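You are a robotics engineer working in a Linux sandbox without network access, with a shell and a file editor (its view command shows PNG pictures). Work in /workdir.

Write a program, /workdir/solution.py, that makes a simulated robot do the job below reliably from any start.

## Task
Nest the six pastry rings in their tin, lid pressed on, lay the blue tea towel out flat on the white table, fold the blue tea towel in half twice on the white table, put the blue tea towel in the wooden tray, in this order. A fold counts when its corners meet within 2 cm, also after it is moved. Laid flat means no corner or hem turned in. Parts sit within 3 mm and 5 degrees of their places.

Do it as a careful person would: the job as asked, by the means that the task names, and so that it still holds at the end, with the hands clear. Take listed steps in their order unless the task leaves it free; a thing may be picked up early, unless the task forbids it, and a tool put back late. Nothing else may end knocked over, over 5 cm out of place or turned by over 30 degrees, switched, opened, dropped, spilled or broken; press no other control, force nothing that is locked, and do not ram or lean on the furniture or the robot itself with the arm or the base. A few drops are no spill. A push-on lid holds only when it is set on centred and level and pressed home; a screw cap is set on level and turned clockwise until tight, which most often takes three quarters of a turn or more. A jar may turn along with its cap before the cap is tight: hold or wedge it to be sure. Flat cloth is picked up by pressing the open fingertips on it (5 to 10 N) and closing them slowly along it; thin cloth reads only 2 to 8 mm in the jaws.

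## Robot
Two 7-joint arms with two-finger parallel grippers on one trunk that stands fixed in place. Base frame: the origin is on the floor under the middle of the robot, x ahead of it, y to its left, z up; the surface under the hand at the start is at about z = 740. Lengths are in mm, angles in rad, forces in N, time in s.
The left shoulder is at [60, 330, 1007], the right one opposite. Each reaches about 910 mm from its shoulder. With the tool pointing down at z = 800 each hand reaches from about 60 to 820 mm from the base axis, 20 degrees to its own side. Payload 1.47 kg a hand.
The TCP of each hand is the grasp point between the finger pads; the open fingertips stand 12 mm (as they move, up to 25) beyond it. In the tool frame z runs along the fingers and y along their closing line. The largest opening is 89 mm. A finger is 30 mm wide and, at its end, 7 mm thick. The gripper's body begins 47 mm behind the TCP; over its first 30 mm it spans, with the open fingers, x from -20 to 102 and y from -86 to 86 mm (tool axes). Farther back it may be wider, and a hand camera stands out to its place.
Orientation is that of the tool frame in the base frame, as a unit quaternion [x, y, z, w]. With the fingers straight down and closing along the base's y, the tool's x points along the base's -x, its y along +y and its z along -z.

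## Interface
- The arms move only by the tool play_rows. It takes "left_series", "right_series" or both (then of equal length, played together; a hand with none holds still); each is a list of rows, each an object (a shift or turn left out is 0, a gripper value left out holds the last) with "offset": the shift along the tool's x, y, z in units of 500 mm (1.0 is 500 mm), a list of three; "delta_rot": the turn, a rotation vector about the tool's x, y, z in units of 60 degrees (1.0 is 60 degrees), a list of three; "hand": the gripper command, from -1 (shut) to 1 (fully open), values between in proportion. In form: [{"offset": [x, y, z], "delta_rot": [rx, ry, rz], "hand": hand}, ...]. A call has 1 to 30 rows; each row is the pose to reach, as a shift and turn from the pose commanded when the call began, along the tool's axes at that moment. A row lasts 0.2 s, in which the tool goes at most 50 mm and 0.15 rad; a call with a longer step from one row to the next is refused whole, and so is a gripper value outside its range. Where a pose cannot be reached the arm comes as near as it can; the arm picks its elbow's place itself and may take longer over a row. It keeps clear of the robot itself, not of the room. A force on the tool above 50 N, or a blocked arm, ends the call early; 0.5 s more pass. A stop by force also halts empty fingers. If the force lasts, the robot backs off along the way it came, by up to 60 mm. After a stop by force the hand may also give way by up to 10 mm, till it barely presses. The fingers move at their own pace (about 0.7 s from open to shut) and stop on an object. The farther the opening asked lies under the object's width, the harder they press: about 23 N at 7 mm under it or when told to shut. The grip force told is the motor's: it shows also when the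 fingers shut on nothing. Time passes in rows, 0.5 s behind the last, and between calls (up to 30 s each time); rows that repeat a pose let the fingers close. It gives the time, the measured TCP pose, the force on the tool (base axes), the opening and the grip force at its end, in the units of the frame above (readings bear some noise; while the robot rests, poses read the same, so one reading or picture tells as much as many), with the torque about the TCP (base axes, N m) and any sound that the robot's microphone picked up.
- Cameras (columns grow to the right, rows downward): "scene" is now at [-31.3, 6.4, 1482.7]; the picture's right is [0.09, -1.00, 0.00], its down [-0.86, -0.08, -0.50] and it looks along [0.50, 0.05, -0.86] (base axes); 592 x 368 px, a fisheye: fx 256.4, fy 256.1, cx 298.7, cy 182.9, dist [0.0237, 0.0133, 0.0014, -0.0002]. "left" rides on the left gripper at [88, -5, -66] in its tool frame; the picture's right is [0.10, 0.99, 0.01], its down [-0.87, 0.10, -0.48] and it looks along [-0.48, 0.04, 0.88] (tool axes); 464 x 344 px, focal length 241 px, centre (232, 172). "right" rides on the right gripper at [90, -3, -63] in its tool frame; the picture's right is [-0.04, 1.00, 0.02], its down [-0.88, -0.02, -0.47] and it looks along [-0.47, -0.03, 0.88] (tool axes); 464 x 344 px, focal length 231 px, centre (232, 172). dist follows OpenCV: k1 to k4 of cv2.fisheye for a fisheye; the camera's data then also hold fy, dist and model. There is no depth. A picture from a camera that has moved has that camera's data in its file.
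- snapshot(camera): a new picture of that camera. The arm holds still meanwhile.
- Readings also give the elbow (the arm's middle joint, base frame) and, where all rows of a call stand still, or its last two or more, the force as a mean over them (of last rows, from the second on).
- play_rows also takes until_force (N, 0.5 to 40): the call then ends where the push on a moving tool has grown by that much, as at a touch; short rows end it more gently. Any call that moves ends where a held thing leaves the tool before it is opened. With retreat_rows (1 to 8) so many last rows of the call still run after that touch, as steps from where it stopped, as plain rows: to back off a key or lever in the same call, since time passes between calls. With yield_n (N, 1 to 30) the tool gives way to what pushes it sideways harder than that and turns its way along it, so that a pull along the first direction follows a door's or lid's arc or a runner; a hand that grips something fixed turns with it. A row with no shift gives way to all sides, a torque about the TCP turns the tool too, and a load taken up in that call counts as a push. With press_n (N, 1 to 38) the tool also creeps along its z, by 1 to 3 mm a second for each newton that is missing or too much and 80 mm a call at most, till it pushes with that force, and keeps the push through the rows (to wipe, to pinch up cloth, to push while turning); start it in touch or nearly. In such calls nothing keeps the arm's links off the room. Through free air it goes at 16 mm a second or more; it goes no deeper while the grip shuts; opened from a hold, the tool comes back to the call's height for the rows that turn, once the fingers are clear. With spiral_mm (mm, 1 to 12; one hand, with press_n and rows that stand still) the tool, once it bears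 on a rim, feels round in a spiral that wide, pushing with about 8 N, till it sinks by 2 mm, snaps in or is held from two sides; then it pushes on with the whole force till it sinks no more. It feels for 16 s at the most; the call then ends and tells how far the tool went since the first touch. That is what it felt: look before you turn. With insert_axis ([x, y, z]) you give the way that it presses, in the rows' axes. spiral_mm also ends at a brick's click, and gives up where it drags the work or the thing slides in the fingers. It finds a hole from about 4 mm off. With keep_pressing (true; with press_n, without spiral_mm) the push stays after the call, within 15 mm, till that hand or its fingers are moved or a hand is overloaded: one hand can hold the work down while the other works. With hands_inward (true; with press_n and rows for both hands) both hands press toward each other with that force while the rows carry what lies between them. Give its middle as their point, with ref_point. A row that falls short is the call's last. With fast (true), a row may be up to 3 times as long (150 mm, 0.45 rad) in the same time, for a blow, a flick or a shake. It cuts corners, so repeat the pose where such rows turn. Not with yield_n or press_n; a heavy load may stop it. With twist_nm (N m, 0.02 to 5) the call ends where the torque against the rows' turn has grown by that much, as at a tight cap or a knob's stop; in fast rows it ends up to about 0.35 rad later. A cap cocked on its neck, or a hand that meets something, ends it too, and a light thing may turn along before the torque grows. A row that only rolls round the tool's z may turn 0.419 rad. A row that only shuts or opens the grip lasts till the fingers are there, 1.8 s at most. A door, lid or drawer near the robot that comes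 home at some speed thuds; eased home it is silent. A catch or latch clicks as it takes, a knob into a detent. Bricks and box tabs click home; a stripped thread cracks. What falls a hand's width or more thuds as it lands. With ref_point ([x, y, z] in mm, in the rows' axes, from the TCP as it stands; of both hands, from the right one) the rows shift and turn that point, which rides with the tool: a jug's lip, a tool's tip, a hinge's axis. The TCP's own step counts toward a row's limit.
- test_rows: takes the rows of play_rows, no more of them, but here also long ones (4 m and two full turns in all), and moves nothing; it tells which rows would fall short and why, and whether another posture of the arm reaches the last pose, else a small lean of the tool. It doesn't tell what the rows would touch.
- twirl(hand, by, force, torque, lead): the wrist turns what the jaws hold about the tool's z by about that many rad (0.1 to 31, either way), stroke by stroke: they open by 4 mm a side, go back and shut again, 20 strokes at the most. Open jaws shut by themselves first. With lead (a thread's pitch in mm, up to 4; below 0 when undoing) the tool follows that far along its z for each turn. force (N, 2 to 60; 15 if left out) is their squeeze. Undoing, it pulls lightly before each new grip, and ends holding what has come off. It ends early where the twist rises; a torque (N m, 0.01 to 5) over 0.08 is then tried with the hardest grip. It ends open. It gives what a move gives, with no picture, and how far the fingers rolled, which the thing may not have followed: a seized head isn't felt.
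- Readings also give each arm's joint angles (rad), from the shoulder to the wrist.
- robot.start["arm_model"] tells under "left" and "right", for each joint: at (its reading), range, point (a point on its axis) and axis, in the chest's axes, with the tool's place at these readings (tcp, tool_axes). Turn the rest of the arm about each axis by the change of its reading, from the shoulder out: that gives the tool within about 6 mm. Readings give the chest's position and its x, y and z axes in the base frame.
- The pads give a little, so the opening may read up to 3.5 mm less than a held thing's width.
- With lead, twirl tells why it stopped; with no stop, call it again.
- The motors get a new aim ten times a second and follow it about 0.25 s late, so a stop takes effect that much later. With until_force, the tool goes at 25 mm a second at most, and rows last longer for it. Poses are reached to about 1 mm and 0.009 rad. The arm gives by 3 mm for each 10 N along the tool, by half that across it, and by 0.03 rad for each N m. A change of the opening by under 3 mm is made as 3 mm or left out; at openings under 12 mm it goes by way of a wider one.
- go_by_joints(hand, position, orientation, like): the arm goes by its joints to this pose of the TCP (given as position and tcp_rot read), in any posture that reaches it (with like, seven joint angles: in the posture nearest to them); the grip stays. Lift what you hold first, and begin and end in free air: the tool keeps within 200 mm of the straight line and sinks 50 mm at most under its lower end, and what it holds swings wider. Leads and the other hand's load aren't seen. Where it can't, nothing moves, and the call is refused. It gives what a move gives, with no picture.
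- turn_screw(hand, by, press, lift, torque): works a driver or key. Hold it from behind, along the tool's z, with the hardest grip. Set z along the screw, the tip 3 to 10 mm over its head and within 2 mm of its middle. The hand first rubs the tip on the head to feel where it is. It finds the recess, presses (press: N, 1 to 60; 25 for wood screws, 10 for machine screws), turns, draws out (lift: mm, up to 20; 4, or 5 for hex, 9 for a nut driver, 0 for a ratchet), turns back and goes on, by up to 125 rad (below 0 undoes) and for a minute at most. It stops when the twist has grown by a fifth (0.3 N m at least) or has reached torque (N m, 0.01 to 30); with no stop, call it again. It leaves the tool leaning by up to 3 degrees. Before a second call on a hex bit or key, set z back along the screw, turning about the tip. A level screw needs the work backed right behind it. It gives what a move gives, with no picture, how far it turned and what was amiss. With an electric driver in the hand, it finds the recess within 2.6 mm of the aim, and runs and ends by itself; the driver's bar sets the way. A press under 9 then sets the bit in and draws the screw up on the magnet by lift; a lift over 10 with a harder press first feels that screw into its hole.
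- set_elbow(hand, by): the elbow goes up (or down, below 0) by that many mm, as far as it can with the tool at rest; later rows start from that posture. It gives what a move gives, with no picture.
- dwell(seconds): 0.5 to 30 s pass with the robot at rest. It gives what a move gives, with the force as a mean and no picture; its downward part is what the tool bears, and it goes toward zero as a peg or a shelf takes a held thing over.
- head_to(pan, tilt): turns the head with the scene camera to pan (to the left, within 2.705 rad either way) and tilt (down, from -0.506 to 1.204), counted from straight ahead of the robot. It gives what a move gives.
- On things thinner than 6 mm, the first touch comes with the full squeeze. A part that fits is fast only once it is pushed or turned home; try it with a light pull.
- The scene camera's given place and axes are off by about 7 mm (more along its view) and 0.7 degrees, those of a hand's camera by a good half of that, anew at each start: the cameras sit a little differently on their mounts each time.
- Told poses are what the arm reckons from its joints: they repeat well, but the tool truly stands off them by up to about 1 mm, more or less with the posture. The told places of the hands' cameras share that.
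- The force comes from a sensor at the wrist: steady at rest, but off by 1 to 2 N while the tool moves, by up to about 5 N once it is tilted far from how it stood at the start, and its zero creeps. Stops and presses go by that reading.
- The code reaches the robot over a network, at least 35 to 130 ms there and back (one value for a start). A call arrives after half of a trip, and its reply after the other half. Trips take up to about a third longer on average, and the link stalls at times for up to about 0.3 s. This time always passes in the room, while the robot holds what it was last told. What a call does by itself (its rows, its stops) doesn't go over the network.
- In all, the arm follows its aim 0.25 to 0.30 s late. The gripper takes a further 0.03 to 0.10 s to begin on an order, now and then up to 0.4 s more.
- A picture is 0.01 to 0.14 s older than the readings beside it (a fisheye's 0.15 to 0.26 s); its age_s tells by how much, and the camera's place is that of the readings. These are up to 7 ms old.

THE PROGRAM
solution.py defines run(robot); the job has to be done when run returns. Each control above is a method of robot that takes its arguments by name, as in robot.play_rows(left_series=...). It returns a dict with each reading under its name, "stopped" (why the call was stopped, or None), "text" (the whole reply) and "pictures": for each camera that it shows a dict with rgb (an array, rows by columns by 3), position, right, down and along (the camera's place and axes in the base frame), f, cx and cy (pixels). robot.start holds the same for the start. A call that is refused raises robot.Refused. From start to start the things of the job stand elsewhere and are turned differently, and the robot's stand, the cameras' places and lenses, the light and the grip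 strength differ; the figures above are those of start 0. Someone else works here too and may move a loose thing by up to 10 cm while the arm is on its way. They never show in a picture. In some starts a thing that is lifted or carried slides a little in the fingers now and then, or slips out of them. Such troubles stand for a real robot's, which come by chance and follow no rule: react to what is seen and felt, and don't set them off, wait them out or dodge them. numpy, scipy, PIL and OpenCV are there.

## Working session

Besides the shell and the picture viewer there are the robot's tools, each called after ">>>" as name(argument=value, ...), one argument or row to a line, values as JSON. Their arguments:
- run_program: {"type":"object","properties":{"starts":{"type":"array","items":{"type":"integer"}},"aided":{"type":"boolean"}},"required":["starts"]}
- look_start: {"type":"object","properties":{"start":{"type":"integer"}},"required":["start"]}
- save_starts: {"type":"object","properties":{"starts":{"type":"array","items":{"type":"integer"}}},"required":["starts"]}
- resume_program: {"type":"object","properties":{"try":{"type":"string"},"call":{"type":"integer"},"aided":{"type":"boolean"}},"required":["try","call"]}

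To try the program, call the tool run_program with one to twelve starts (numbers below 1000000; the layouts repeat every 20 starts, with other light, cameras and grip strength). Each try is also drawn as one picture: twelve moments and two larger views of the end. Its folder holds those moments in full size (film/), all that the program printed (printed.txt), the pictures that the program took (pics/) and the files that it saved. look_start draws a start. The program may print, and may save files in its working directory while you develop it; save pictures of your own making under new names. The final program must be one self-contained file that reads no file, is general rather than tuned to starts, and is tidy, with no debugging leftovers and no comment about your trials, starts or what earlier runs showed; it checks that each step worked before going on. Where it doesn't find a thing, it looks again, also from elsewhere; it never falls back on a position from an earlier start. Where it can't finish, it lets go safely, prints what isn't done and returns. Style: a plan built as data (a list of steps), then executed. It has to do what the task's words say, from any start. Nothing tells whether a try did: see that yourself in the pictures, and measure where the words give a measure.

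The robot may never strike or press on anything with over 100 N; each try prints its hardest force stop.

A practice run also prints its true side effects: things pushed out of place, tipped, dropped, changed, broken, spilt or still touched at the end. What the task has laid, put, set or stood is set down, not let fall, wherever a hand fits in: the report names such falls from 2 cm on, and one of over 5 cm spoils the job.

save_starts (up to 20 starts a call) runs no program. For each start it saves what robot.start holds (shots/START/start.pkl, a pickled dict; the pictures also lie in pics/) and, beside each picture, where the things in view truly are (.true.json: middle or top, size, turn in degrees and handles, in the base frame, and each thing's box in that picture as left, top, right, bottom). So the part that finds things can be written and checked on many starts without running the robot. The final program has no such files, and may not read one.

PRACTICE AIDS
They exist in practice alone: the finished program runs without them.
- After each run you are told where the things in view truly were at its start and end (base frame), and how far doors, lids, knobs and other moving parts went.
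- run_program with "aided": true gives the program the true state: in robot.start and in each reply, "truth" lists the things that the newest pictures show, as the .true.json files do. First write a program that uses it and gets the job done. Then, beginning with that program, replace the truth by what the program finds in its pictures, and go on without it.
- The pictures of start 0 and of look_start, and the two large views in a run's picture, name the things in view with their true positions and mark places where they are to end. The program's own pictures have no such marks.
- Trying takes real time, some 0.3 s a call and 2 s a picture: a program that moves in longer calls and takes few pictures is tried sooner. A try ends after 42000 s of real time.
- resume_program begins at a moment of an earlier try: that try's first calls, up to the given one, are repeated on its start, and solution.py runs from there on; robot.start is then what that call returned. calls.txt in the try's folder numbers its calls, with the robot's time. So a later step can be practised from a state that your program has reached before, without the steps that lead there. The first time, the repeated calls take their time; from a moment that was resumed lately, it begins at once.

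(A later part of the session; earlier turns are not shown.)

>>> run_program(
  starts=[101,108,109,115,110,112,105,107,100,103,113,117],
  aided=true,
)

```text
start 101: the program ran to its end; ended at 884 s after 481 calls; force stops 0; side effects: none; picture: runs/100_start101/film.png
truly, at the start (base frame, mm): smallest pastry ring middle [216.0, -105.0, 753.0], turned 157.0 degrees; very small pastry ring middle [342.0, 108.0, 753.0], turned 133.0 degrees; small pastry ring middle [484.0, 111.0, 753.0], turned -119.0 degrees; medium pastry ring middle [306.0, -34.0, 753.0], turned 166.0 degrees; large pastry ring middle [354.0, 206.0, 753.0], turned -99.0 degrees; largest pastry ring middle [328.0, -202.0, 753.0], turned -94.0 degrees; tin lid middle [383.0, 297.0, 752.0], turned -33.0 degrees; blue tea towel middle [469.0, -25.0, 762.0], its own corners [[562.0, 70.0, 739.0], [576.0, -19.0, 739.0], [366.0, -115.0, 739.0], [527.0, 20.0, 781.0]], 18% lying open; white table top [580.0, 320.0, 738.0], turned -94.0 degrees; linen tray top [425.0, -375.0, 744.0], turned -96.0 degrees; ring tin middle [486.0, 218.0, 757.0], turned -150.0 degrees; wooden tray middle [425.0, -375.0, 753.0], turned -96.0 degrees; green t-shirt middle [484.0, 508.0, 766.0], its own corners (two of the hem, then the upper outer ends) [[531.0, 447.0, 740.0], [446.0, 490.0, 739.0], [551.0, 562.0, 739.0], [532.0, 521.0, 774.0]], the middle of its top edge [522.0, 530.0, 767.0], 22% lying open
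truly, at the end (base frame, mm): tin lid middle [487.0, 219.0, 782.0], turned -33.0 degrees; blue tea towel middle [262.0, -5.0, 741.0], its own corners [[166.0, -104.0, 730.0], [179.0, -107.0, 722.0], [187.0, -117.0, 723.0], [167.0, -91.0, 737.0]], 26% lying open; white table top [580.0, 320.0, 738.0], turned -94.0 degrees; linen tray top [441.0, -355.0, 744.0], turned -94.0 degrees; green t-shirt middle [484.0, 508.0, 766.0], its own corners (two of the hem, then the upper outer ends) [[531.0, 447.0, 740.0], [446.0, 490.0, 739.0], [551.0, 562.0, 739.0], [532.0, 521.0, 774.0]], the middle of its top edge [522.0, 530.0, 767.0], 22% lying open; wooden tray middle [441.0, -355.0, 753.0], turned -94.0 degrees
put the towel in the tray: an arm did not get to its place
put the towel in the tray: an arm did not get to its place
put the towel in the tray: an arm did not get to its place
put the towel in the tray: an arm did not get to its place
Not done: put the towel in the tray; slide the tray back to its place

start 108: the program ran to its end; ended at 874 s after 485 calls; force stops 0; side effects: none; picture: runs/100_start108/film.png
truly, at the start (base frame, mm): smallest pastry ring middle [474.0, 29.0, 755.0], turned -151.0 degrees; very small pastry ring middle [306.0, 112.0, 755.0], turned 53.0 degrees; small pastry ring middle [300.0, -129.0, 755.0], turned 176.0 degrees; medium pastry ring middle [362.0, 27.0, 755.0], turned 71.0 degrees; large pastry ring middle [490.0, -241.0, 755.0], turned -107.0 degrees; largest pastry ring middle [308.0, -233.0, 755.0], turned 128.0 degrees; tin lid middle [352.0, 178.0, 754.0], turned 179.0 degrees; blue tea towel middle [499.0, -67.0, 764.0], its own corners [[614.0, 8.0, 745.0], [578.0, -75.0, 747.0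], [382.0, -146.0, 741.0], [582.0, -14.0, 788.0]], 16% lying open; white table top [566.0, 264.0, 740.0], turned -90.0 degrees; linen tray top [441.0, -435.0, 746.0], turned -87.0 degrees; ring tin middle [479.0, 169.0, 759.0], turned -139.0 degrees; green t-shirt middle [456.0, 444.0, 768.0], its own corners (two of the hem, then the upper outer ends) [[508.0, 386.0, 741.0], [419.0, 423.0, 741.0], [519.0, 503.0, 741.0], [503.0, 461.0, 776.0]], the middle of its top edge [492.0, 469.0, 769.0], 22% lying open; wooden tray middle [441.0, -435.0, 755.0], turned -87.0 degrees
truly, at the end (base frame, mm): tin lid middle [481.0, 170.0, 784.0], turned 179.0 degrees; blue tea towel middle [277.0, -2.0, 744.0], its own corners [[195.0, -116.0, 750.0], [202.0, -113.0, 739.0], [193.0, -105.0, 730.0], [199.0, -115.0, 748.0]], 26% lying open; white table top [566.0, 264.0, 740.0], turned -90.0 degrees; linen tray top [460.0, -418.0, 746.0], turned -88.0 degrees; green t-shirt middle [456.0, 444.0, 768.0], its own corners (two of the hem, then the upper outer ends) [[508.0, 386.0, 741.0], [419.0, 423.0, 741.0], [519.0, 503.0, 741.0], [503.0, 461.0, 776.0]], the middle of its top edge [492.0, 469.0, 769.0], 22% lying open; wooden tray middle [460.0, -418.0, 755.0], turned -88.0 degrees
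put the towel in the tray: the robot refused: row 1 steps farther than a row can; nothing moved
put the towel in the tray: the robot refused: row 1 steps farther than a row can; nothing moved
put the towel in the tray: the robot refused: row 1 steps farther than a row can; nothing moved
put the towel in the tray: an arm did not get to its place
Not done: put the towel in the tray; slide the tray back to its place

start 109: the program ran to its end; ended at 1287 s after 670 calls; force stops 0; side effects: none; picture: runs/100_start109/film.png
truly, at the start (base frame, mm): smallest pastry ring middle [337.0, 9.0, 751.0], turned -108.0 degrees; very small pastry ring middle [308.0, -231.0, 751.0], turned -6.0 degrees; small pastry ring middle [524.0, 19.0, 751.0], turned -84.0 degrees; medium pastry ring middle [271.0, -142.0, 751.0], turned -9.0 degrees; large pastry ring middle [277.0, -283.0, 751.0], turned -93.0 degrees; largest pastry ring middle [338.0, 66.0, 751.0], turned -173.0 degrees; tin lid middle [361.0, 195.0, 750.0], turned 58.0 degrees; blue tea towel middle [527.0, -137.0, 763.0], its own corners [[640.0, -86.0, 738.0], [617.0, -177.0, 737.0], [383.0, -193.0, 737.0], [574.0, -164.0, 751.0]], 16% lying open; white table top [617.0, 237.0, 736.0], turned -95.0 degrees; linen tray top [482.0, -432.0, 742.0], turned -97.0 degrees; ring tin middle [498.0, 151.0, 755.0], turned -58.0 degrees; wooden tray middle [482.0, -432.0, 751.0], turned -97.0 degrees; green t-shirt middle [523.0, 426.0, 764.0], its own corners (two of the hem, then the upper outer ends) [[570.0, 364.0, 737.0], [485.0, 408.0, 737.0], [591.0, 480.0, 737.0], [571.0, 439.0, 772.0]], the middle of its top edge [562.0, 448.0, 765.0], 22% lying open
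truly, at the end (base frame, mm): tin lid middle [500.0, 153.0, 780.0], turned 58.0 degrees; blue tea towel middle [365.0, -20.0, 749.0], its own corners [[255.0, -91.0, 737.0], [426.0, 21.0, 755.0], [249.0, -89.0, 740.0], [378.0, -200.0, 742.0]], 27% lying open; linen tray top [482.0, -432.0, 742.0], turned -97.0 degrees; ring tin middle [500.0, 153.0, 755.0], turned -58.0 degrees; wooden tray middle [482.0, -432.0, 751.0], turned -97.0 degrees; green t-shirt middle [523.0, 426.0, 764.0], its own corners (two of the hem, then the upper outer ends) [[570.0, 364.0, 737.0], [485.0, 408.0, 737.0], [591.0, 480.0, 737.0], [571.0, 439.0, 772.0]], the middle of its top edge [562.0, 448.0, 765.0], 22% lying open
lay the towel out flat: the towel's far corners do not lie open
lay the towel out flat: e held thing left the tool; the commanded pose is now the measured one
fold the towel in half again: an arm did not get to its place
fold the towel in half again: an arm did not get to its place
fold the towel in half: the robot refused: row 1 steps farther than a row can; nothing moved
lay the towel out flat: an arm did not get to its place
time up

start 115: the program ran to its end; ended at 1069 s after 565 calls; force stops 0; side effects: none; picture: runs/100_start115/film.png
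truly, at the start (base frame, mm): smallest pastry ring middle [318.0, -199.0, 763.0], turned -40.0 degrees; very small pastry ring middle [436.0, 339.0, 763.0], turned 92.0 degrees; small pastry ring middle [350.0, 280.0, 763.0], turned -139.0 degrees; medium pastry ring middle [350.0, -51.0, 763.0], turned -81.0 degrees; large pastry ring middle [351.0, 147.0, 763.0], turned -122.0 degrees; largest pastry ring middle [386.0, -219.0, 763.0], turned -85.0 degrees; tin lid middle [523.0, 127.0, 762.0], turned 103.0 degrees; blue tea towel middle [544.0, -58.0, 771.0], its own corners [[619.0, 41.0, 749.0], [642.0, -49.0, 750.0], [440.0, -174.0, 749.0], [608.0, -9.0, 804.0]], 19% lying open; white table top [558.0, 334.0, 748.0], turned -85.0 degrees; linen tray top [563.0, -342.0, 754.0], turned -70.0 degrees; ring tin middle [466.0, 236.0, 767.0], turned -56.0 degrees; green t-shirt middle [433.0, 504.0, 776.0], its own corners (two of the hem, then the upper outer ends) [[490.0, 451.0, 750.0], [398.0, 480.0, 749.0], [491.0, 569.0, 749.0], [478.0, 525.0, 785.0]], the middle of its top edge [467.0, 532.0, 777.0], 22% lying open
truly, at the end (base frame, mm): tin lid middle [467.0, 236.0, 792.0], turned 103.0 degrees; blue tea towel middle [562.0, -327.0, 758.0], its own corners [[431.0, -286.0, 760.0], [457.0, -287.0, 755.0], [451.0, -299.0, 755.0], [447.0, -288.0, 755.0]], 26% lying open; white table top [558.0, 334.0, 748.0], turned -85.0 degrees; linen tray top [563.0, -335.0, 754.0], turned -71.0 degrees; green t-shirt middle [433.0, 504.0, 776.0], its own corners (two of the hem, then the upper outer ends) [[490.0, 451.0, 750.0], [398.0, 480.0, 749.0], [491.0, 569.0, 749.0], [478.0, 525.0, 785.0]], the middle of its top edge [467.0, 532.0, 777.0], 22% lying open
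nest the large ring: a part did not arrive in the grip
lay the towel out flat: e held thing left the tool; the commanded pose is now the measured one
lay the towel out flat: e held thing left the tool; the commanded pose is now the measured one
lay the towel out flat: a corner of the towel is turned in
fold the towel in half again: an arm did not get to its place
Done.

start 110: the program ran to its end; ended at 825 s after 444 calls; force stops 0; side effects: none; picture: runs/100_start110/film.png
truly, at the start (base frame, mm): smallest pastry ring middle [294.0, -119.0, 755.0], turned -157.0 degrees; very small pastry ring middle [364.0, -86.0, 755.0], turned 152.0 degrees; small pastry ring middle [524.0, 117.0, 755.0], turned -133.0 degrees; medium pastry ring middle [355.0, -296.0, 755.0], turned -104.0 degrees; large pastry ring middle [273.0, -365.0, 755.0], turned -139.0 degrees; largest pastry ring middle [357.0, -389.0, 755.0], turned -74.0 degrees; tin lid middle [416.0, 15.0, 754.0], turned 115.0 degrees; blue tea towel middle [555.0, -281.0, 762.0], its own corners [[648.0, -174.0, 741.0], [645.0, -254.0, 768.0], [447.0, -386.0, 744.0], [611.0, -255.0, 778.0]], 19% lying open; white table top [651.0, 106.0, 740.0], turned -97.0 degrees; linen tray top [411.0, -588.0, 746.0], turned -100.0 degrees; ring tin middle [551.0, 29.0, 759.0], turned -68.0 degrees; wooden tray middle [411.0, -588.0, 755.0], turned -100.0 degrees; green t-shirt middle [564.0, 299.0, 768.0], its own corners (two of the hem, then the upper outer ends) [[608.0, 235.0, 742.0], [525.0, 282.0, 741.0], [635.0, 349.0, 741.0], [613.0, 309.0, 777.0]], the middle of its top edge [604.0, 319.0, 769.0], 22% lying open
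truly, at the end (base frame, mm): tin lid middle [552.0, 29.0, 784.0], turned 115.0 degrees; blue tea towel middle [428.0, -569.0, 750.0], its own corners [[333.0, -474.0, 754.0], [323.0, -471.0, 748.0], [325.0, -472.0, 747.0], [347.0, -471.0, 753.0]], 26% lying open; white table top [651.0, 106.0, 740.0], turned -97.0 degrees; linen tray top [422.0, -576.0, 746.0], turned -99.0 degrees; wooden tray middle [422.0, -576.0, 755.0], turned -99.0 degrees
put the towel in the tray: an arm did not get to its place
Done.

start 112: the program ran to its end; ended at 840 s after 474 calls; force stops 0; side effects: none; picture: runs/100_start112/film.png
truly, at the start (base frame, mm): smallest pastry ring middle [496.0, 101.0, 764.0], turned 93.0 degrees; very small pastry ring middle [382.0, -237.0, 764.0], turned -166.0 degrees; small pastry ring middle [597.0, 5.0, 764.0], turned 66.0 degrees; medium pastry ring middle [436.0, 31.0, 764.0], turned -80.0 degrees; large pastry ring middle [455.0, -59.0, 764.0], turned -5.0 degrees; largest pastry ring middle [370.0, -331.0, 764.0], turned -97.0 degrees; tin lid middle [509.0, 193.0, 763.0], turned -103.0 degrees; blue tea towel middle [641.0, -216.0, 771.0], its own corners [[739.0, -103.0, 771.0], [744.0, -202.0, 750.0], [547.0, -325.0, 750.0], [575.0, -144.0, 777.0]], 23% lying open; white table top [728.0, 169.0, 749.0], turned -95.0 degrees; linen tray top [590.0, -509.0, 755.0], turned -100.0 degrees; ring tin middle [611.0, 84.0, 768.0], turned -134.0 degrees; green t-shirt middle [635.0, 359.0, 778.0], its own corners (two of the hem, then the upper outer ends) [[681.0, 296.0, 751.0], [597.0, 341.0, 750.0], [704.0, 411.0, 750.0], [683.0, 371.0, 786.0]], the middle of its top edge [674.0, 380.0, 778.0], 22%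 lying open
truly, at the end (base frame, mm): tin lid middle [613.0, 83.0, 793.0], turned -103.0 degrees; blue tea towel middle [591.0, -495.0, 760.0], its own corners [[492.0, -399.0, 762.0], [514.0, -389.0, 756.0], [496.0, -395.0, 756.0], [493.0, -404.0, 772.0]], 26% lying open; white table top [728.0, 169.0, 749.0], turned -95.0 degrees; linen tray top [591.0, -500.0, 755.0], turned -101.0 degrees
nest the small ring: a part was not in the grip
nest the very small ring: a part did not arrive in the grip
Done.

start 105: the program ran to its end; ended at 712 s after 387 calls; force stops 0; side effects: none; picture: runs/100_start105/film.png
truly, at the start (base frame, mm): smallest pastry ring middle [494.0, -46.0, 760.0], turned -124.0 degrees; very small pastry ring middle [404.0, -17.0, 760.0], turned 89.0 degrees; small pastry ring middle [413.0, -287.0, 760.0], turned -68.0 degrees; medium pastry ring middle [441.0, -185.0, 760.0], turned -72.0 degrees; large pastry ring middle [603.0, 31.0, 760.0], turned 87.0 degrees; largest pastry ring middle [478.0, -303.0, 760.0], turned -103.0 degrees; tin lid middle [455.0, 276.0, 759.0], turned -19.0 degrees; blue tea towel middle [604.0, -164.0, 769.0], its own corners [[694.0, -71.0, 746.0], [698.0, -166.0, 746.0], [481.0, -225.0, 746.0], [682.0, -138.0, 778.0]], 18% lying open; white table top [734.0, 210.0, 745.0], turned -94.0 degrees; linen tray top [579.0, -485.0, 751.0], turned -92.0 degrees; ring tin middle [637.0, 119.0, 764.0], turned -105.0 degrees; green t-shirt middle [639.0, 398.0, 773.0], its own corners (two of the hem, then the upper outer ends) [[686.0, 336.0, 747.0], [601.0, 380.0, 746.0], [707.0, 452.0, 746.0], [687.0, 411.0, 781.0]], the middle of its top edge [678.0, 420.0, 774.0],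 22% lying open; wooden tray middle [579.0, -485.0, 760.0], turned -92.0 degrees
truly, at the end (base frame, mm): tin lid middle [641.0, 119.0, 789.0], turned -19.0 degrees; blue tea towel middle [586.0, -483.0, 756.0], its own corners [[478.0, -404.0, 764.0], [477.0, -404.0, 752.0], [480.0, -393.0, 752.0], [479.0, -401.0, 759.0]], 27% lying open; white table top [734.0, 210.0, 745.0], turned -94.0 degrees; linen tray top [584.0, -480.0, 751.0], turned -92.0 degrees
Done.

start 107: the program ran to its end; ended at 871 s after 484 calls; force stops 0; side effects: none; picture: runs/100_start107/film.png
truly, at the start (base frame, mm): smallest pastry ring middle [542.0, 335.0, 750.0], turned 7.0 degrees; very small pastry ring middle [401.0, 57.0, 750.0], turned 99.0 degrees; small pastry ring middle [461.0, 86.0, 750.0], turned -35.0 degrees; medium pastry ring middle [510.0, 115.0, 750.0], turned 61.0 degrees; large pastry ring middle [478.0, -6.0, 750.0], turned -131.0 degrees; largest pastry ring middle [453.0, 320.0, 750.0], turned -83.0 degrees; tin lid middle [454.0, -132.0, 749.0], turned 143.0 degrees; blue tea towel middle [638.0, -27.0, 759.0], its own corners [[717.0, 69.0, 736.0], [748.0, -14.0, 741.0], [527.0, -114.0, 736.0], [668.0, 11.0, 778.0]], 19% lying open; white table top [683.0, 363.0, 735.0], turned -86.0 degrees; linen tray top [563.0, -339.0, 741.0], turned -82.0 degrees; wooden tray middle [563.0, -339.0, 750.0], turned -82.0 degrees; ring tin middle [591.0, 266.0, 754.0], turned -54.0 degrees
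truly, at the end (base frame, mm): tin lid middle [594.0, 265.0, 779.0], turned 142.0 degrees; blue tea towel middle [572.0, -327.0, 748.0], its own corners [[451.0, -266.0, 760.0], [457.0, -275.0, 742.0], [456.0, -262.0, 742.0], [454.0, -265.0, 743.0]], 25% lying open; white table top [683.0, 363.0, 735.0], turned -86.0 degrees; linen tray top [569.0, -331.0, 741.0], turned -82.0 degrees; green t-shirt middle [561.0, 534.0, 763.0], its own corners (two of the hem, then the upper outer ends) [[616.0, 480.0, 737.0], [526.0, 511.0, 736.0], [620.0, 598.0, 736.0], [606.0, 554.0, 771.0]], the middle of its top edge [595.0, 562.0, 764.0], 22% lying open
lay the towel out flat: the towel's far corners do not lie open
lay the towel out flat: a corner of the towel is turned in
Done.

start 100: the program ran to its end; ended at 746 s after 399 calls; force stops 0; side effects: none; picture: runs/100_start100/film.png
truly, at the start (base frame, mm): smallest pastry ring middle [458.0, 148.0, 752.0], turned -138.0 degrees; very small pastry ring middle [397.0, -103.0, 752.0], turned -126.0 degrees; small pastry ring middle [386.0, 46.0, 752.0], turned -3.0 degrees; medium pastry ring middle [412.0, 328.0, 752.0], turned 118.0 degrees; large pastry ring middle [631.0, 111.0, 752.0], turned 9.0 degrees; largest pastry ring middle [501.0, -196.0, 752.0], turned -89.0 degrees; tin lid middle [428.0, 243.0, 751.0], turned -159.0 degrees; blue tea towel middle [645.0, -49.0, 761.0], its own corners [[736.0, 48.0, 738.0], [753.0, -44.0, 738.0], [528.0, -127.0, 738.0], [679.0, -44.0, 777.0]], 19% lying open; white table top [662.0, 359.0, 737.0], turned -84.0 degrees; linen tray top [658.0, -350.0, 743.0], turned -75.0 degrees; ring tin middle [581.0, 253.0, 756.0], turned -68.0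 degrees; green t-shirt middle [535.0, 527.0, 765.0], its own corners (two of the hem, then the upper outer ends) [[592.0, 475.0, 739.0], [501.0, 503.0, 738.0], [592.0, 592.0, 738.0], [580.0, 548.0, 773.0]], the middle of its top edge [569.0, 556.0, 766.0], 22% lying open; wooden tray middle [658.0, -350.0, 752.0], turned -75.0 degrees
truly, at the end (base frame, mm): tin lid middle [582.0, 252.0, 781.0], turned -159.0 degrees; blue tea towel middle [667.0, -316.0, 747.0], its own corners [[538.0, -272.0, 755.0], [541.0, -278.0, 747.0], [546.0, -263.0, 744.0], [538.0, -272.0, 753.0]], 26% lying open; white table top [662.0, 359.0, 737.0], turned -84.0 degrees; linen tray top [659.0, -337.0, 743.0], turned -75.0 degrees; green t-shirt middle [535.0, 527.0, 765.0], its own corners (two of the hem, then the upper outer ends) [[592.0, 475.0, 739.0], [501.0, 503.0, 738.0], [592.0, 592.0, 738.0], [580.0, 548.0, 773.0]], the middle of its top edge [569.0, 556.0, 766.0], 22% lying open
Done.

start 103: the program ran to its end; ended at 824 s after 456 calls; force stops 0; side effects: none; picture: runs/100_start103/film.png
truly, at the start (base frame, mm): smallest pastry ring middle [644.0, 36.0, 763.0], turned -161.0 degrees; very small pastry ring middle [348.0, 234.0, 763.0], turned -179.0 degrees; small pastry ring middle [403.0, 197.0, 763.0], turned -147.0 degrees; medium pastry ring middle [417.0, -45.0, 763.0], turned 40.0 degrees; large pastry ring middle [375.0, -262.0, 763.0], turned 9.0 degrees; largest pastry ring middle [452.0, -274.0, 763.0], turned -81.0 degrees; tin lid middle [428.0, 104.0, 762.0], turned -98.0 degrees; blue tea towel middle [574.0, -76.0, 771.0], its own corners [[654.0, 28.0, 749.0], [672.0, -65.0, 762.0], [457.0, -170.0, 749.0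], [617.0, -34.0, 794.0]], 20% lying open; white table top [621.0, 264.0, 748.0], turned -85.0 degrees; linen tray top [575.0, -458.0, 754.0], turned -86.0 degrees; ring tin middle [527.0, 166.0, 767.0], turned -84.0 degrees; green t-shirt middle [497.0, 435.0, 777.0], its own corners (two of the hem, then the upper outer ends) [[553.0, 381.0, 750.0], [462.0, 411.0, 750.0], [555.0, 499.0, 750.0], [542.0, 455.0, 785.0]], the middle of its top edge [531.0, 463.0, 778.0], 22% lying open; wooden tray middle [575.0, -458.0, 763.0], turned -86.0 degrees
truly, at the end (base frame, mm): tin lid middle [529.0, 165.0, 793.0], turned -98.0 degrees; blue tea towel middle [593.0, -438.0, 759.0], its own corners [[476.0, -365.0, 762.0], [472.0, -379.0, 756.0], [488.0, -360.0, 755.0], [473.0, -368.0, 762.0]], 26% lying open; white table top [621.0, 264.0, 748.0], turned -85.0 degrees; linen tray top [576.0, -449.0, 754.0], turned -85.0 degrees; green t-shirt middle [497.0, 435.0, 777.0], its own corners (two of the hem, then the upper outer ends) [[553.0, 381.0, 750.0], [462.0, 411.0, 750.0], [555.0, 499.0, 750.0], [542.0, 455.0, 785.0]], the middle of its top edge [531.0, 463.0, 778.0], 22% lying open
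Done.

start 113: the program ran to its end; ended at 739 s after 401 calls; force stops 0; side effects: none; picture: runs/100_start113/film.png
truly, at the start (base frame, mm): smallest pastry ring middle [314.0, -232.0, 756.0], turned 34.0 degrees; very small pastry ring middle [536.0, 55.0, 756.0], turned -136.0 degrees; small pastry ring middle [412.0, 131.0, 756.0], turned -135.0 degrees; medium pastry ring middle [346.0, 217.0, 756.0], turned 81.0 degrees; large pastry ring middle [343.0, 24.0, 756.0], turned 12.0 degrees; largest pastry ring middle [420.0, 296.0, 756.0], turned -80.0 degrees; tin lid middle [353.0, -70.0, 755.0], turned 35.0 degrees; blue tea towel middle [574.0, -89.0, 769.0], its own corners [[648.0, -17.0, 742.0], [668.0, -96.0, 742.0], [456.0, -151.0, 742.0], [653.0, -42.0, 799.0]], 17% lying open; white table top [659.0, 296.0, 741.0], turned -94.0 degrees; linen tray top [459.0, -383.0, 747.0], turned -81.0 degrees; wooden tray middle [459.0, -383.0, 756.0], turned -81.0 degrees; ring tin middle [565.0, 197.0, 760.0], turned -141.0 degrees
truly, at the end (base frame, mm): tin lid middle [567.0, 199.0, 785.0], turned 32.0 degrees; blue tea towel middle [458.0, -371.0, 752.0], its own corners [[341.0, -305.0, 768.0], [331.0, -320.0, 748.0], [338.0, -304.0, 748.0], [336.0, -307.0, 751.0]], 26% lying open; white table top [659.0, 296.0, 741.0], turned -94.0 degrees; linen tray top [463.0, -371.0, 747.0], turned -81.0 degrees; wooden tray middle [463.0, -371.0, 756.0], turned -81.0 degrees; green t-shirt middle [564.0, 484.0, 770.0], its own corners (two of the hem, then the upper outer ends) [[611.0, 422.0, 743.0], [526.0, 466.0, 743.0], [631.0, 538.0, 742.0], [612.0, 497.0, 778.0]], the middle of its top edge [602.0, 506.0, 770.0],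 22% lying open
press the lid on: a part did not go into its place
Done.

start 117: the program ran to its end; ended at 659 s after 360 calls; force stops 0; side effects: none; picture: runs/100_start117/film.png
truly, at the start (base frame, mm): smallest pastry ring middle [407.0, 177.0, 746.0], turned -86.0 degrees; very small pastry ring middle [351.0, 150.0, 746.0], turned 104.0 degrees; small pastry ring middle [354.0, 93.0, 746.0], turned -60.0 degrees; medium pastry ring middle [317.0, -96.0, 746.0], turned -15.0 degrees; large pastry ring middle [334.0, 4.0, 746.0], turned -107.0 degrees; largest pastry ring middle [327.0, -192.0, 746.0], turned -86.0 degrees; tin lid middle [403.0, 262.0, 745.0], turned 82.0 degrees; blue tea towel middle [578.0, -27.0, 753.0], its own corners [[684.0, 87.0, 754.0], [681.0, 0.0, 731.0], [485.0, -156.0, 731.0], [623.0, 24.0, 782.0]], 20% lying open; white table top [620.0, 351.0, 731.0], turned -90.0 degrees; linen tray top [520.0, -358.0, 737.0], turned -88.0 degrees; ring tin middle [511.0, 253.0, 750.0], turned -63.0 degrees; wooden tray middle [520.0, -358.0, 746.0], turned -88.0 degrees; green t-shirt middle [511.0, 532.0, 759.0], its own corners (two of the hem, then the upper outer ends) [[563.0, 473.0, 732.0], [475.0, 511.0, 732.0], [575.0, 590.0, 732.0], [558.0, 548.0, 767.0]], the middle of its top edge [548.0, 556.0, 760.0], 22% lying open
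truly, at the end (base frame, mm): tin lid middle [511.0, 255.0, 775.0], turned 82.0 degrees; blue tea towel middle [532.0, -342.0, 741.0], its own corners [[422.0, -261.0, 746.0], [412.0, -278.0, 741.0], [423.0, -262.0, 737.0], [418.0, -266.0, 747.0]], 25% lying open; white table top [620.0, 351.0, 731.0], turned -90.0 degrees; linen tray top [523.0, -351.0, 737.0], turned -88.0 degrees; green t-shirt middle [511.0, 532.0, 759.0], its own corners (two of the hem, then the upper outer ends) [[563.0, 473.0, 732.0], [475.0, 511.0, 732.0], [575.0, 590.0, 732.0], [558.0, 548.0, 767.0]], the middle of its top edge [548.0, 556.0, 760.0], 22% lying open
Done.
```

```bash
cd /workdir; python3 dev/t36.py runs/100_start* 2>&1 | cut -c1-220
```

```text
100_start100 96 call #381 gaps 17 17 17 grip 4.90, 6.10) [[-101, 95, 11], [-98, 88, 3], [-89, 102, 1], [-101, 95, 10]] ('[237, 159, 234, 171]', '7.8') top 22.0
100_start103 137 call #438 gaps 18 18 23 grip 4.70, 6.80) [[-93, 93, 8], [-97, 80, 2], [-80, 97, 1], [-96, 90, 8]] ('[235, 167, 237, 174]', '6.8') top 19.0
100_start105 93 call #368 gaps 14 18 15 grip 4.30, 4.30) [[-110, 73, 13], [-111, 73, 1], [-108, 83, 1], [-108, 76, 8]] ('[237, 170, 229, 180]', '8.3') top 22.0
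100_start107 122 call #465 gaps 23 27 19 grip 3.60, 12.40) [[-108, 81, 18], [-103, 71, 1], [-102, 84, 1], [-106, 82, 2]] ('[243, 154, 228, 170]', '14.6') top 24.0
100_start110 109 call #426 gaps 35 35 26 grip 4.00, 4.80) [[-104, 86, 9], [-114, 88, 2], [-113, 86, 1], [-89, 94, 7]] ('[228, 163, 235, 169]', '12.8') top 21.0
100_start112 136 call #457 gaps 19 27 30 grip 4.40, 4.40) [[-117, 82, 7], [-97, 95, 1], [-114, 84, 1], [-115, 77, 18]] ('[232, 160, 234, 176]', '14.8') top 24.0
100_start113 98 call #382 gaps 31 30 27 grip 4.30, 13.30) [[-109, 87, 21], [-121, 72, 1], [-111, 86, 1], [-114, 84, 3]] ('[239, 164, 224, 179]', '7.5') top 21.0
100_start115 147 call #547 gaps 18 18 27 grip 4.30, 4.10) [[-109, 92, 5], [-84, 81, 1], [-95, 71, 1], [-94, 83, 1]] ('[235, 166, 232, 173]', '6.8') top 16.0
100_start117 91 call #342 gaps 20 20 19 grip 4.40, 5.90) [[-100, 94, 9], [-108, 78, 4], [-97, 93, 0], [-102, 89, 9]] ('[238, 167, 230, 174]', '8.9') top 20.0
```

```bash
cd /workdir && grep -n "def show" -A8 dev/common.py | head -20; for s in 101 108 110 115; do echo == $s; grep -m1 -B4 "^STUCK \(an arm\|the robot\)" runs/100_start$s/log.txt | cut -c1-420; done
```

```text
10:def show(ims,cols,out='/workdir/view/a.png',sc=1,labels=None,flip=True):
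11-    o=[]
12-    for k,im in enumerate(ims):
13-        im=np.clip(im,0,255).astype(np.uint8)
14-        if im.ndim==2: im=np.dstack([im]*3)
15-        if flip: im=im[::-1,::-1]
16-        im=cv2.resize(np.ascontiguousarray(im[:,:,::-1]),None,fx=sc,fy=sc,interpolation=cv2.INTER_AREA if sc<1 else cv2.INTER_CUBIC)
17-        if labels is not None: cv2.putText(im,str(labels[k]),(4,14),0,0.45,(0,255,255),1)
18-        o.append(im)
== 101
stops s  ('r', [215.8, -124.5, 879.8], [-0.4, -0.6, 0.4], 88.8)
  #348 play 5  t=615 real 0.6  REACH ow: [-175.0, -388.0, 1179.9]
right hand out of reach, approached as far as the arm can: row 1 (row 1: the arm would meet the robot's body; short by 9.0 mm and 0.087 rad)
left joints allow a turn about the tool's z of: [4.014, -2.4  ('l', [209.1, 180.7, 883.2], [0.1, 0.4, 0.2], 88.8) ('r', [215.1, -125.7, 878.9], [-0.5, -0.9, 0.2], 88.8)
STUCK an arm did not get to its place
== 108
< slide_tray (., Frame([572.0, -407.3] 0.0), Frame([572.0, -375.7] 15.0), Frame([572.0, -344.0] 30.0), Frame([572.0, -312.3] 45.0), Frame([572.0, -280.7] 60.0), Frame([572.0, -249.0] 75.0), Frame([572.0, -217.3] 90.0), Frame([517.0, -97.3] 90.0)) -> None TOWEL [[195, -116, 750], [202, -113, 739], [193, -105, 730], [199, -115, 748]] open 0.26
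  #337 play 29  t=593 real 5.3  REACH ow: [-173.9, -343.9, 1190.0]
right hand out of reach, approached as far as the arm can: row 26 (row 26: the arm would meet the robot's body; short by 5.0 mm and 0.052 rad)
left joints allow a turn about the tool's z of: [4.189, -1  ('l', [207.7, 165.2, 879.3], [-0.1, -0.2, -0.3], 88.4) ('r', [224.4, -136.1, 872.2], [-0.7, -0.4, 0.9], 88.7)
STUCK the robot refused: row 1 steps farther than a row can; nothing moved
== 110
head pan, tilt: [-0.002, 0.901]  ('r', [253.8, -140.1, 862.1], [-0.3, -0.6, 0.3], 88.8)
  #356 play 6  t=643 real 4.0  REACH ow: [-137.9, -345.9, 1228.9]
right hand out of reach, approached as far as the arm can: row 1 (row 1: the arm would meet the robot's body; short by 19.0 mm and 0.0 rad)
right joints allow a turn about the tool's z of: [0.0, -0.349  ('r', [253.8, -140.1, 862.1], [-0.2, -0.5, 0.3], 88.8)
STUCK an arm did not get to its place
== 115
right joints allow a turn about the tool's z of: [0.349, -4.189  ('r', [212.7, 116.2, 816.0], [1.1, 0.5, 0.6], 88.8)
  #459 play 2  t=836 real 0.5  REACH lbow: [68.9, -133.0, 1230.2]
right hand out of reach, approached as far as the arm can: row 1 (row 1: the arm would meet the other arm; short by 15.0 mm and 0.052 rad)
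right joints allow a turn about the tool's z of: [0.0, -4.189]  ('r', [212.5, 115.2, 813.8], [0.9, 0.3, 0.5], 88.8)
STUCK an arm did not get to its place
```

View /workdir/view/a.png

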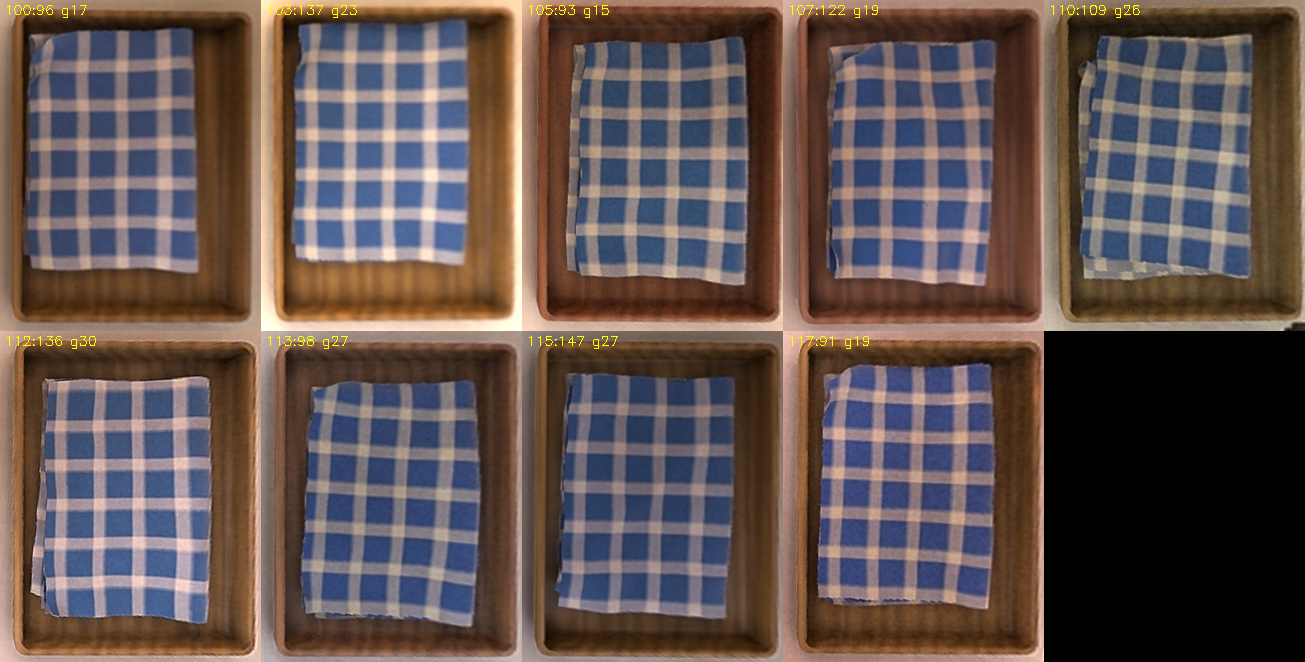

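```bash
cd /workdir && cat dev/t37.py; python3 dev/t37.py runs/100_start* 2>&1 | cut -c1-220
```

```text
import re,ast,os
exec(open('/workdir/dev/common.py').read())
A=[]
for d in sys.argv[1:]:
    L=open(d+'/log.txt').read().split('\n'); S=[l for l in L if l.startswith('STATE')]
    if not S: continue
    s=ast.literal_eval(S[0].split(' ',2)[2]); tab=Frame(np.array(s['table'][0]),s['table'][1]); order=None
    f=lambda v:'(%d,%d|%d)'%tuple(np.round(v))
    for i,l in enumerate(L):
        m=re.search(r'TOWEL (\[\[.*\]\])',l)
        if m: c=np.array(ast.literal_eval(m.group(1)),float); c=np.c_[tab.local(c),c[:,2]-s['z']]
        if ' snap ' in l: sn=int(l.split()[2])
        if l.startswith('  #'): cn=l.split()[0]
        if l.startswith('< sheet (., 0)'):
            k=np.argsort(c[:,0]); near=k[:2][np.argsort(c[k[:2],1])]; far=k[2:][np.argsort(c[k[2:],1])]; order=[far[0],near[0],near[1],far[1]]  # bottom..top after two folds
            flat='skew %d z%s'%(distance(c[near[0],:2],c[far[1],:2])-distance(c[near[1],:2],c[far[0],:2]),c[order,2].astype(int).tolist())
        if l.startswith('< clasp'): cl=l.split(', ')[-1][:3]
        if l.startswith('< scoop'): sc=l.split('(')[-1][:3]
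        if l.startswith('< fold (.)') or l.startswith('< slide_to_edge (., 1') or l.startswith('< slide_to_edge (.)'):
            q=c[order]; o='R%s L%s'%(f(q[1]-q[0]),f(q[2]-q[3]))
            if 'fold' in l: first=o
            else: slid=o+cn
        if l.startswith('< fold_again'):
            q=c[order]-np.r_[c[order[0],:2],0]; print(d[5:8]+'_'+d[14:]+':%d'%(sn+2),cn,flat,'| f1',first,'| slid',slid,'| grips',cl,sc,'| f2',*[f(p) for p in q],'gap',int(cdist(q,q).max())); A.append(d[5:8]+'_'+d[14:]+':%d'%(sn+2))
open('/tmp/f2.txt','w').write(' '.join(A))
100_100:87 #329 skew -4 z[0, 0, 2, 0] | f1 R(-5,10|-2) L(2,8|2) | slid R(-5,11|-1) L(0,8|3)#301 | grips 3.2 2.3 | f2 (0,0|1) (14,-10|2) (1,-5|10) (4,-8|10) gap 17
100_101:87 #316 skew -2 z[1, 7, 9, 1] | f1 R(-3,1|5) L(-1,-4|10) | slid R(-26,31|-13) L(-4,-2|7)#290 | grips 2.7 3.2 | f2 (0,0|1) (10,-8|1) (-7,20|11) (-6,3|7) gap 34
100_103:126 #382 skew -7 z[0, 0, 4, 0] | f1 R(-3,6|0) L(0,8|3) | slid R(-1,6|-1) L(-2,8|2)#356 | grips 2.9 2.3 | f2 (0,0|1) (14,-12|3) (-1,-7|9) (2,-8|8) gap 18
100_105:82 #311 skew -4 z[1, 1, 6, 1] | f1 R(-3,8|0) L(1,3|9) | slid R(-2,8|-1) L(-3,4|4)#283 | grips 2.9 2.9 | f2 (0,0|1) (13,-5|4) (6,1|14) (5,2|7) gap 14
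100_107:113 #413 skew -16 z[0, 5, 5, 10] | f1 R(-1,9|3) L(0,5|7) | slid R(-4,8|6) L(-8,9|12)#387 | grips 3.2 2.7 | f2 (0,0|2) (15,-7|1) (-2,1|16) (1,0|4) gap 23
100_108:84 #305 skew -6 z[1, 1, 1, 1] | f1 R(-3,7|0) L(-2,7|3) | slid R(-1,7|-1) L(-3,8|1)#279 | grips 2.3 2.3 | f2 (0,0|1) (11,-11|5) (4,-13|14) (8,-13|11) gap 18
100_109:158 #648 skew -13 z[4, 5, 0, 6] | f1 R(3,0|17) L(-22,-12|3) | slid R(-9,-1|14) L(24,-3|5)#622 | grips 3.5 2.7 | f2 (0,0|6) (-132,98|1) (30,224|19) (-138,100|4) gap 226
100_110:84 #315 skew 6 z[0, 2, 0, 0] | f1 R(-1,-4|3) L(-1,-8|0) | slid R(-2,-4|2) L(0,-7|0)#289 | grips 3.1 2.1 | f2 (0,0|3) (1,-3|1) (-1,19|9) (-7,18|8) gap 23
100_112:125 #401 skew 8 z[1, 7, 10, 1] | f1 R(-2,-4|5) L(1,-5|8) | slid R(-4,-8|3) L(-5,-6|9)#375 | grips 3.2 2.1 | f2 (0,0|1) (9,-13|1) (10,-5|17) (10,-11|11) gap 19
100_113:89 #330 skew -11 z[0, 10, 11, 11] | f1 R(-2,14|7) L(5,4|17) | slid R(-4,16|7) L(-7,8|14)#304 | grips 2.7 2.7 | f2 (0,0|2) (16,-8|1) (-5,8|19) (-1,1|4) gap 31
100_115:138 #493 skew -11 z[0, 0, 0, 11] | f1 R(1,5|1) L(1,4|1) | slid R(0,5|3) L(-8,7|7)#467 | grips 2.9 3.1 | f2 (0,0|2) (6,-2|1) (1,-5|9) (14,7|5) gap 18
100_117:82 #288 skew -6 z[0, 0, 4, 0] | f1 R(-4,6|0) L(-2,8|4) | slid R(-1,7|-3) L(-2,10|1)#262 | grips 3.3 2.4 | f2 (0,0|0) (13,-10|5) (-3,0|13) (3,-2|12) gap 20
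```

```bash
cd /workdir && cat dev/t38.py; python3 dev/t38.py runs/100_start* 2>&1 | cut -c1-220; cat dev/common.py | head -9; cat dev/t39.py
```

```text
import re,ast,os
exec(open('/workdir/dev/common.py').read())
for d in sys.argv[1:]:
    L=open(d+'/log.txt').read().split('\n'); S=[l for l in L if l.startswith('STATE')]
    if not S: continue
    s=ast.literal_eval(S[0].split(' ',2)[2]); tab=Frame(np.array(s['table'][0]),s['table'][1]); out=[]
    for l in L:
        if l.startswith('< lay_flat') or l.startswith('< fold (.)'):
            if out: print(d[5:8]+'_'+d[14:],' | '.join(out))
            out=[]; on='lay_flat' in l
        if ' snap ' in l: sn=int(l.split()[2])
        if l.startswith('< fit_sheet') and on:
            m=np.array(ast.literal_eval(re.search(r'Sheet\((\[\[.*?\]\])',l).group(1)),float); c=np.array(ast.literal_eval(re.search(r'TOWEL (\[\[.*\]\])',l).group(1)),float)
            z=c[:,2]-s['z']; k=cdist(m,c[:,:2]).argmin(1); c=c[k,:2]
            sk=lambda c:distance(c[0],c[2])-distance(c[1],c[3])
            out.append('s%d %d/%d near%d,%d z%s f%s'%(sn,sk(m),sk(c),*tab.local(c)[[0,3],0],','.join('%d'%v for v in z[k]),re.search(r'flaw(\d+)',l).group(1)))
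        if l.startswith('STUCK') and out and on: out.append('STUCK'); on=False
    if out: print(d[5:8]+'_'+d[14:],' | '.join(out))
100_100 s67 -5/-7 near46,32 z0,0,0,2 f10 | s69 -7/-6 near25,9 z0,0,0,2 f9 | s71 -7/-4 near24,10 z0,0,0,2 f10 | s73 -5/-4 near24,10 z0,0,0,2 f10 | s75 -5/-4 near24,10 z0,0,0,2 f10
100_101 s61 10/19 near40,56 z11,1,1,8 f10 | s63 23/13 near17,35 z8,1,3,9 f10 | s65 16/1 near18,30 z7,1,1,8 f9 | s67 14/0 near18,31 z7,1,1,9 f8 | s69 11/-2 near20,32 z7,1,1,9 f9 | s71 10/-2 near20,32 z7,1,1,9 f8
100_103 s106 -6/-7 near39,30 z0,0,0,6 f11 | s108 -5/-6 near18,7 z0,0,0,4 f9 | s110 -6/-7 near18,7 z0,0,0,4 f9 | s112 -6/-7 near18,7 z0,0,0,4 f9 | s114 -5/-7 near18,7 z0,0,0,4 f9
100_105 s62 -7/-7 near46,34 z1,1,1,8 f12 | s64 -5/-3 near25,12 z1,1,1,8 f11 | s66 -6/-4 near26,13 z1,1,1,6 f11 | s68 -5/-4 near26,13 z1,1,1,6 f12 | s70 -5/-4 near26,13 z1,1,1,6 f12
100_107 s79 3/18 near47,38 z9,0,4,9 f18 | s81 2/16 near25,15 z9,0,4,6 f16 | s83 4/15 near23,16 z7,0,1,6 f13 | s85 6/15 near23,16 z7,0,1,6 f13 | STUCK
100_107 s93 -3/-22 near33,36 z11,0,11,4 f13 | s95 -3/-21 near11,14 z9,0,11,5 f13 | s97 -1/-16 near11,17 z5,0,10,5 f13 | s99 -2/-16 near11,17 z5,0,10,5 f13 | s101 -2/-16 near11,17 z5,0,10,5 f13
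100_108 s64 -10/-11 near42,31 z1,1,1,1 f12 | s66 -15/-15 near30,8 z1,1,1,1 f10 | s68 -1/-6 near28,13 z1,1,1,1 f11 | s70 -1/-6 near28,13 z1,1,1,1 f11 | s72 -1/-6 near28,13 z1,1,1,1 f11
100_109 s138 -12/-9 near41,72 z8,5,13,0 f20 | s140 -5/-13 near20,52 z8,9,9,0 f17 | s142 -4/-13 near18,53 z5,4,6,0 f16 | s144 -5/-13 near18,53 z5,4,6,0 f15 | s146 -4/-13 near18,53 z5,4,6,0 f15
100_110 s64 0/14 near28,44 z5,0,0,0 f9 | s66 4/12 near5,22 z3,0,0,0 f8 | s68 3/6 near11,26 z2,0,0,0 f6 | s70 5/6 near11,26 z2,0,0,0 f6 | s72 3/6 near11,26 z2,0,0,0 f6
100_112 s105 7/10 near33,49 z10,1,1,13 f11 | s107 7/12 near10,27 z10,1,1,11 f10 | s109 9/8 near9,26 z7,1,1,10 f8 | s111 9/8 near9,26 z7,1,1,10 f9 | s113 8/8 near9,26 z7,1,1,10 f9
100_113 s69 0/-25 near38,35 z10,0,27,12 f13 | s71 0/-30 near18,13 z10,0,27,12 f14 | s73 0/-11 near16,15 z10,0,11,11 f13 | s75 0/-11 near16,15 z10,0,11,11 f13 | s77 0/-11 near16,15 z10,0,11,11 f13
100_115 s100 13/21 near38,41 z2,17,8,0 f16 | s102 10/19 near16,19 z2,18,9,0 f17 | s104 9/12 near16,18 z2,7,5,0 f15 | s106 7/12 near16,18 z2,7,5,0 f14 | STUCK
100_115 s114 6/-7 near57,30 z0,24,11,0 f14 | s116 -2/-19 near36,7 z0,0,11,0 f13 | s118 -2/-11 near36,9 z0,0,11,0 f14 | s120 0/-11 near36,9 z0,0,11,0 f14 | s122 -2/-11 near36,9 z0,0,11,0 f14
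100_117 s60 -8/-18 near46,31 z0,0,0,5 f10 | s62 -10/-12 near25,10 z0,0,0,4 f9 | s64 -9/-8 near25,11 z0,0,0,5 f10 | s66 -9/-7 near25,12 z0,0,0,4 f10 | s68 -7/-6 near25,13 z0,0,0,4 f9 | s70 -7/-6 near25,13 z0,0,0,4 f9
import sys,glob,pickle,json,time
for _f in sorted(glob.glob('/workdir/src/*.py')): exec(compile(open(_f).read(),_f,'exec'))
def shot(i):
    s=pickle.load(open(f'/workdir/shots/{i}/start.pkl','rb')); th={}
    for c in ('scene','left','right'):
        for t in json.load(open(f'/workdir/shots/{i}/pics/000_{c}.true.json'))['things']: th[t['name']]=t
    return s,th
def load(f):
    d=pickle.load(open(f,'rb')); return d['pic'],{t['name']:t for t in d['truth'] or []},d['now']
import re,ast,os
exec(open('/workdir/dev/common.py').read())
ims=[];lab=[]
for a in sys.argv[1:]:
    r,n=a.split(':'); d='runs/%s_start%s'%tuple(r.split('_')); n=int(n)
    s=ast.literal_eval([l for l in open(d+'/log.txt') if l.startswith('STATE')][0].split(' ',2)[2]); tab=Frame(np.array(s['table'][0]),s['table'][1])
    V=[mk(glob.glob(d+'/snap_%03d*'%k)[0]) for k in (n-1,n)]; views=[v[0] for v in V]; c=np.array(V[1][1]['blue tea towel']['own_corners'])
    grid=Grid.around(c[:,:2].mean(0),380,1.5); b=outline(towel_mask(views,grid,s['z']+3,tab),grid); sh=fit_sheet(b,tab.yaw)
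    for i in range(4):
        fr=Frame(sh.corners[i],sh.frame.yaw+i*np.pi/2); G=Grid((-20,-20),(75,75),0.6); v=views[i<2]
        im=np.ascontiguousarray(v.sample(at(fr.place(G.xy),s['z']+3))[0]*1.2); t=c[cdist([sh.corners[i]],c[:,:2]).argmin()]
        for p in (fr.local(b)+20)/0.6: cv2.circle(im,(int(p[1]),int(p[0])),0,(255,0,0),-1)
        p=(fr.local(t)+20)/0.6; cv2.circle(im,(int(p[1]),int(p[0])),3,(0,255,0),-1)
        ims.append(im); lab.append('%s c%d z%d b%d'%(a[4:],i,t[2]-s['z'],np.linalg.norm(b-sh.corners[i],axis=1).min()))
show(ims,8,labels=lab)
```

```bash
cd /workdir && python3 dev/t37.py runs/083_start* runs/075_start* 2>&1 | cut -c1-200
```

```text
083_64:92 #351 skew -5 z[8, 1, 1, 1] | f1 R(0,10|1) L(2,7|0) | slid R(-3,11|3) L(1,7|2)#324 | grips 2.3 2.3 | f2 (0,0|3) (15,-5|2) (3,-9|9) (3,-10|7) gap 15
083_66:127 #456 skew -10 z[8, 6, 1, 15] | f1 R(0,4|9) L(-1,6|7) | slid R(-11,3|16) L(-13,6|10)#429 | grips 2.7 2.7 | f2 (0,0|4) (11,-7|3) (-10,-2|7) (-7,-4|3) gap 21
083_69:87 #317 skew -8 z[3, 3, 3, 13] | f1 R(0,0|3) L(-1,2|8) | slid R(-3,2|6) L(-7,4|16)#290 | grips 2.8 2.4 | f2 (0,0|1) (9,-5|1) (-6,-7|9) (-7,-7|1) gap 17
083_70:86 #323 skew 2 z[0, 6, 0, 0] | f1 R(2,-2|6) L(-2,-6|1) | slid R(-2,-3|3) L(-2,-7|0)#296 | grips 2.4 2.4 | f2 (0,0|1) (5,-6|1) (-2,-10|4) (-2,-15|2) gap 15
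083_70:138 #526 skew 28 z[0, 0, 0, 5] | f1 R(-16,-17|-6) L(1,-5|2) | slid R(-9,-17|-13) L(-2,-5|1)#499 | grips 2.9 2.4 | f2 (0,0|3) (-6,-20|3) (-28,-8|4) (-25,-18|1) gap 30
083_74:93 #376 skew -3 z[0, 0, 0, 13] | f1 R(0,-1|2) L(1,-2|2) | slid R(-1,-1|2) L(-2,-2|3)#347 | grips 3.2 2.7 | f2 (0,0|1) (6,-7|2) (-8,-5|2) (-5,-13|1) gap 14
083_76:82 #301 skew -2 z[0, 0, 0, 0] | f1 R(-1,6|0) L(1,4|0) | slid R(-2,7|0) L(1,4|2)#274 | grips 2.9 2.5 | f2 (0,0|1) (13,-8|3) (-3,-8|6) (-1,-9|5) gap 16
083_79:81 #289 skew 7 z[0, 8, 0, 0] | f1 R(2,-4|8) L(1,-9|1) | slid R(-1,-6|4) L(1,-10|1)#262 | grips 2.6 3.2 | f2 (0,0|2) (3,-8|1) (1,-11|9) (-4,-13|8) gap 14
083_79:152 #548 skew -14 z[0, 15, 3, 7] | f1 R(2,10|11) L(0,5|14) | slid R(-2,11|19) L(-12,8|9)#521 | grips 2.9 2.6 | f2 (0,0|1) (13,-13|1) (-8,-10|10) (8,-4|1) gap 23
083_81:83 #299 skew -7 z[0, 4, 0, 0] | f1 R(2,6|3) L(0,4|0) | slid R(1,6|7) L(0,4|0)#271 | grips 2.9 2.4 | f2 (0,0|1) (10,-8|1) (-6,-6|7) (-5,-7|6) gap 16
083_81:167 #597 skew -3 z[10, 0, 0, 0] | f1 R(-2,7|1) L(-1,4|2) | slid R(-1,9|2) L(-2,4|1)#568 | grips 2.4 2.9 | f2 (0,0|2) (11,-5|4) (-15,3|6) (-14,0|6) gap 27
075_48:78 #282 skew -4 z[1, 1, 1, 1] | f1 R(-1,6|1) L(0,3|1) | slid R(-1,6|0) L(0,5|3)#259 | grips 2.9 2.4 | f2 (0,0|1) (10,-7|1) (2,-8|9) (3,-10|8) gap 12
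075_52:87 #325 skew 7 z[0, 3, 0, 0] | f1 R(1,-7|3) L(-3,-5|1) | slid R(-1,-8|3) L(-3,-5|0)#302 | grips 2.9 2.5 | f2 (0,0|1) (2,-5|0) (5,-11|8) (6,-12|6) gap 13
075_55:120 #423 skew 4 z[0, 0, 1, 6] | f1 R(1,-6|0) L(-2,-6|2) | slid R(3,-9|2) L(-12,-6|10)#400 | grips 3.2 8.1 | f2 (0,0|1) (2,-4|0) (3,-1|6) (-1,-3|4) gap 6
075_61:105 #381 skew 5 z[13, 3, 12, 7] | f1 R(2,2|15) L(4,-4|14) | slid R(-9,0|16) L(-10,-4|15)#357 | grips 2.9 6.4 | f2 (0,0|5) (9,-12|1) (15,-4|19) (5,-13|3) gap 21
```

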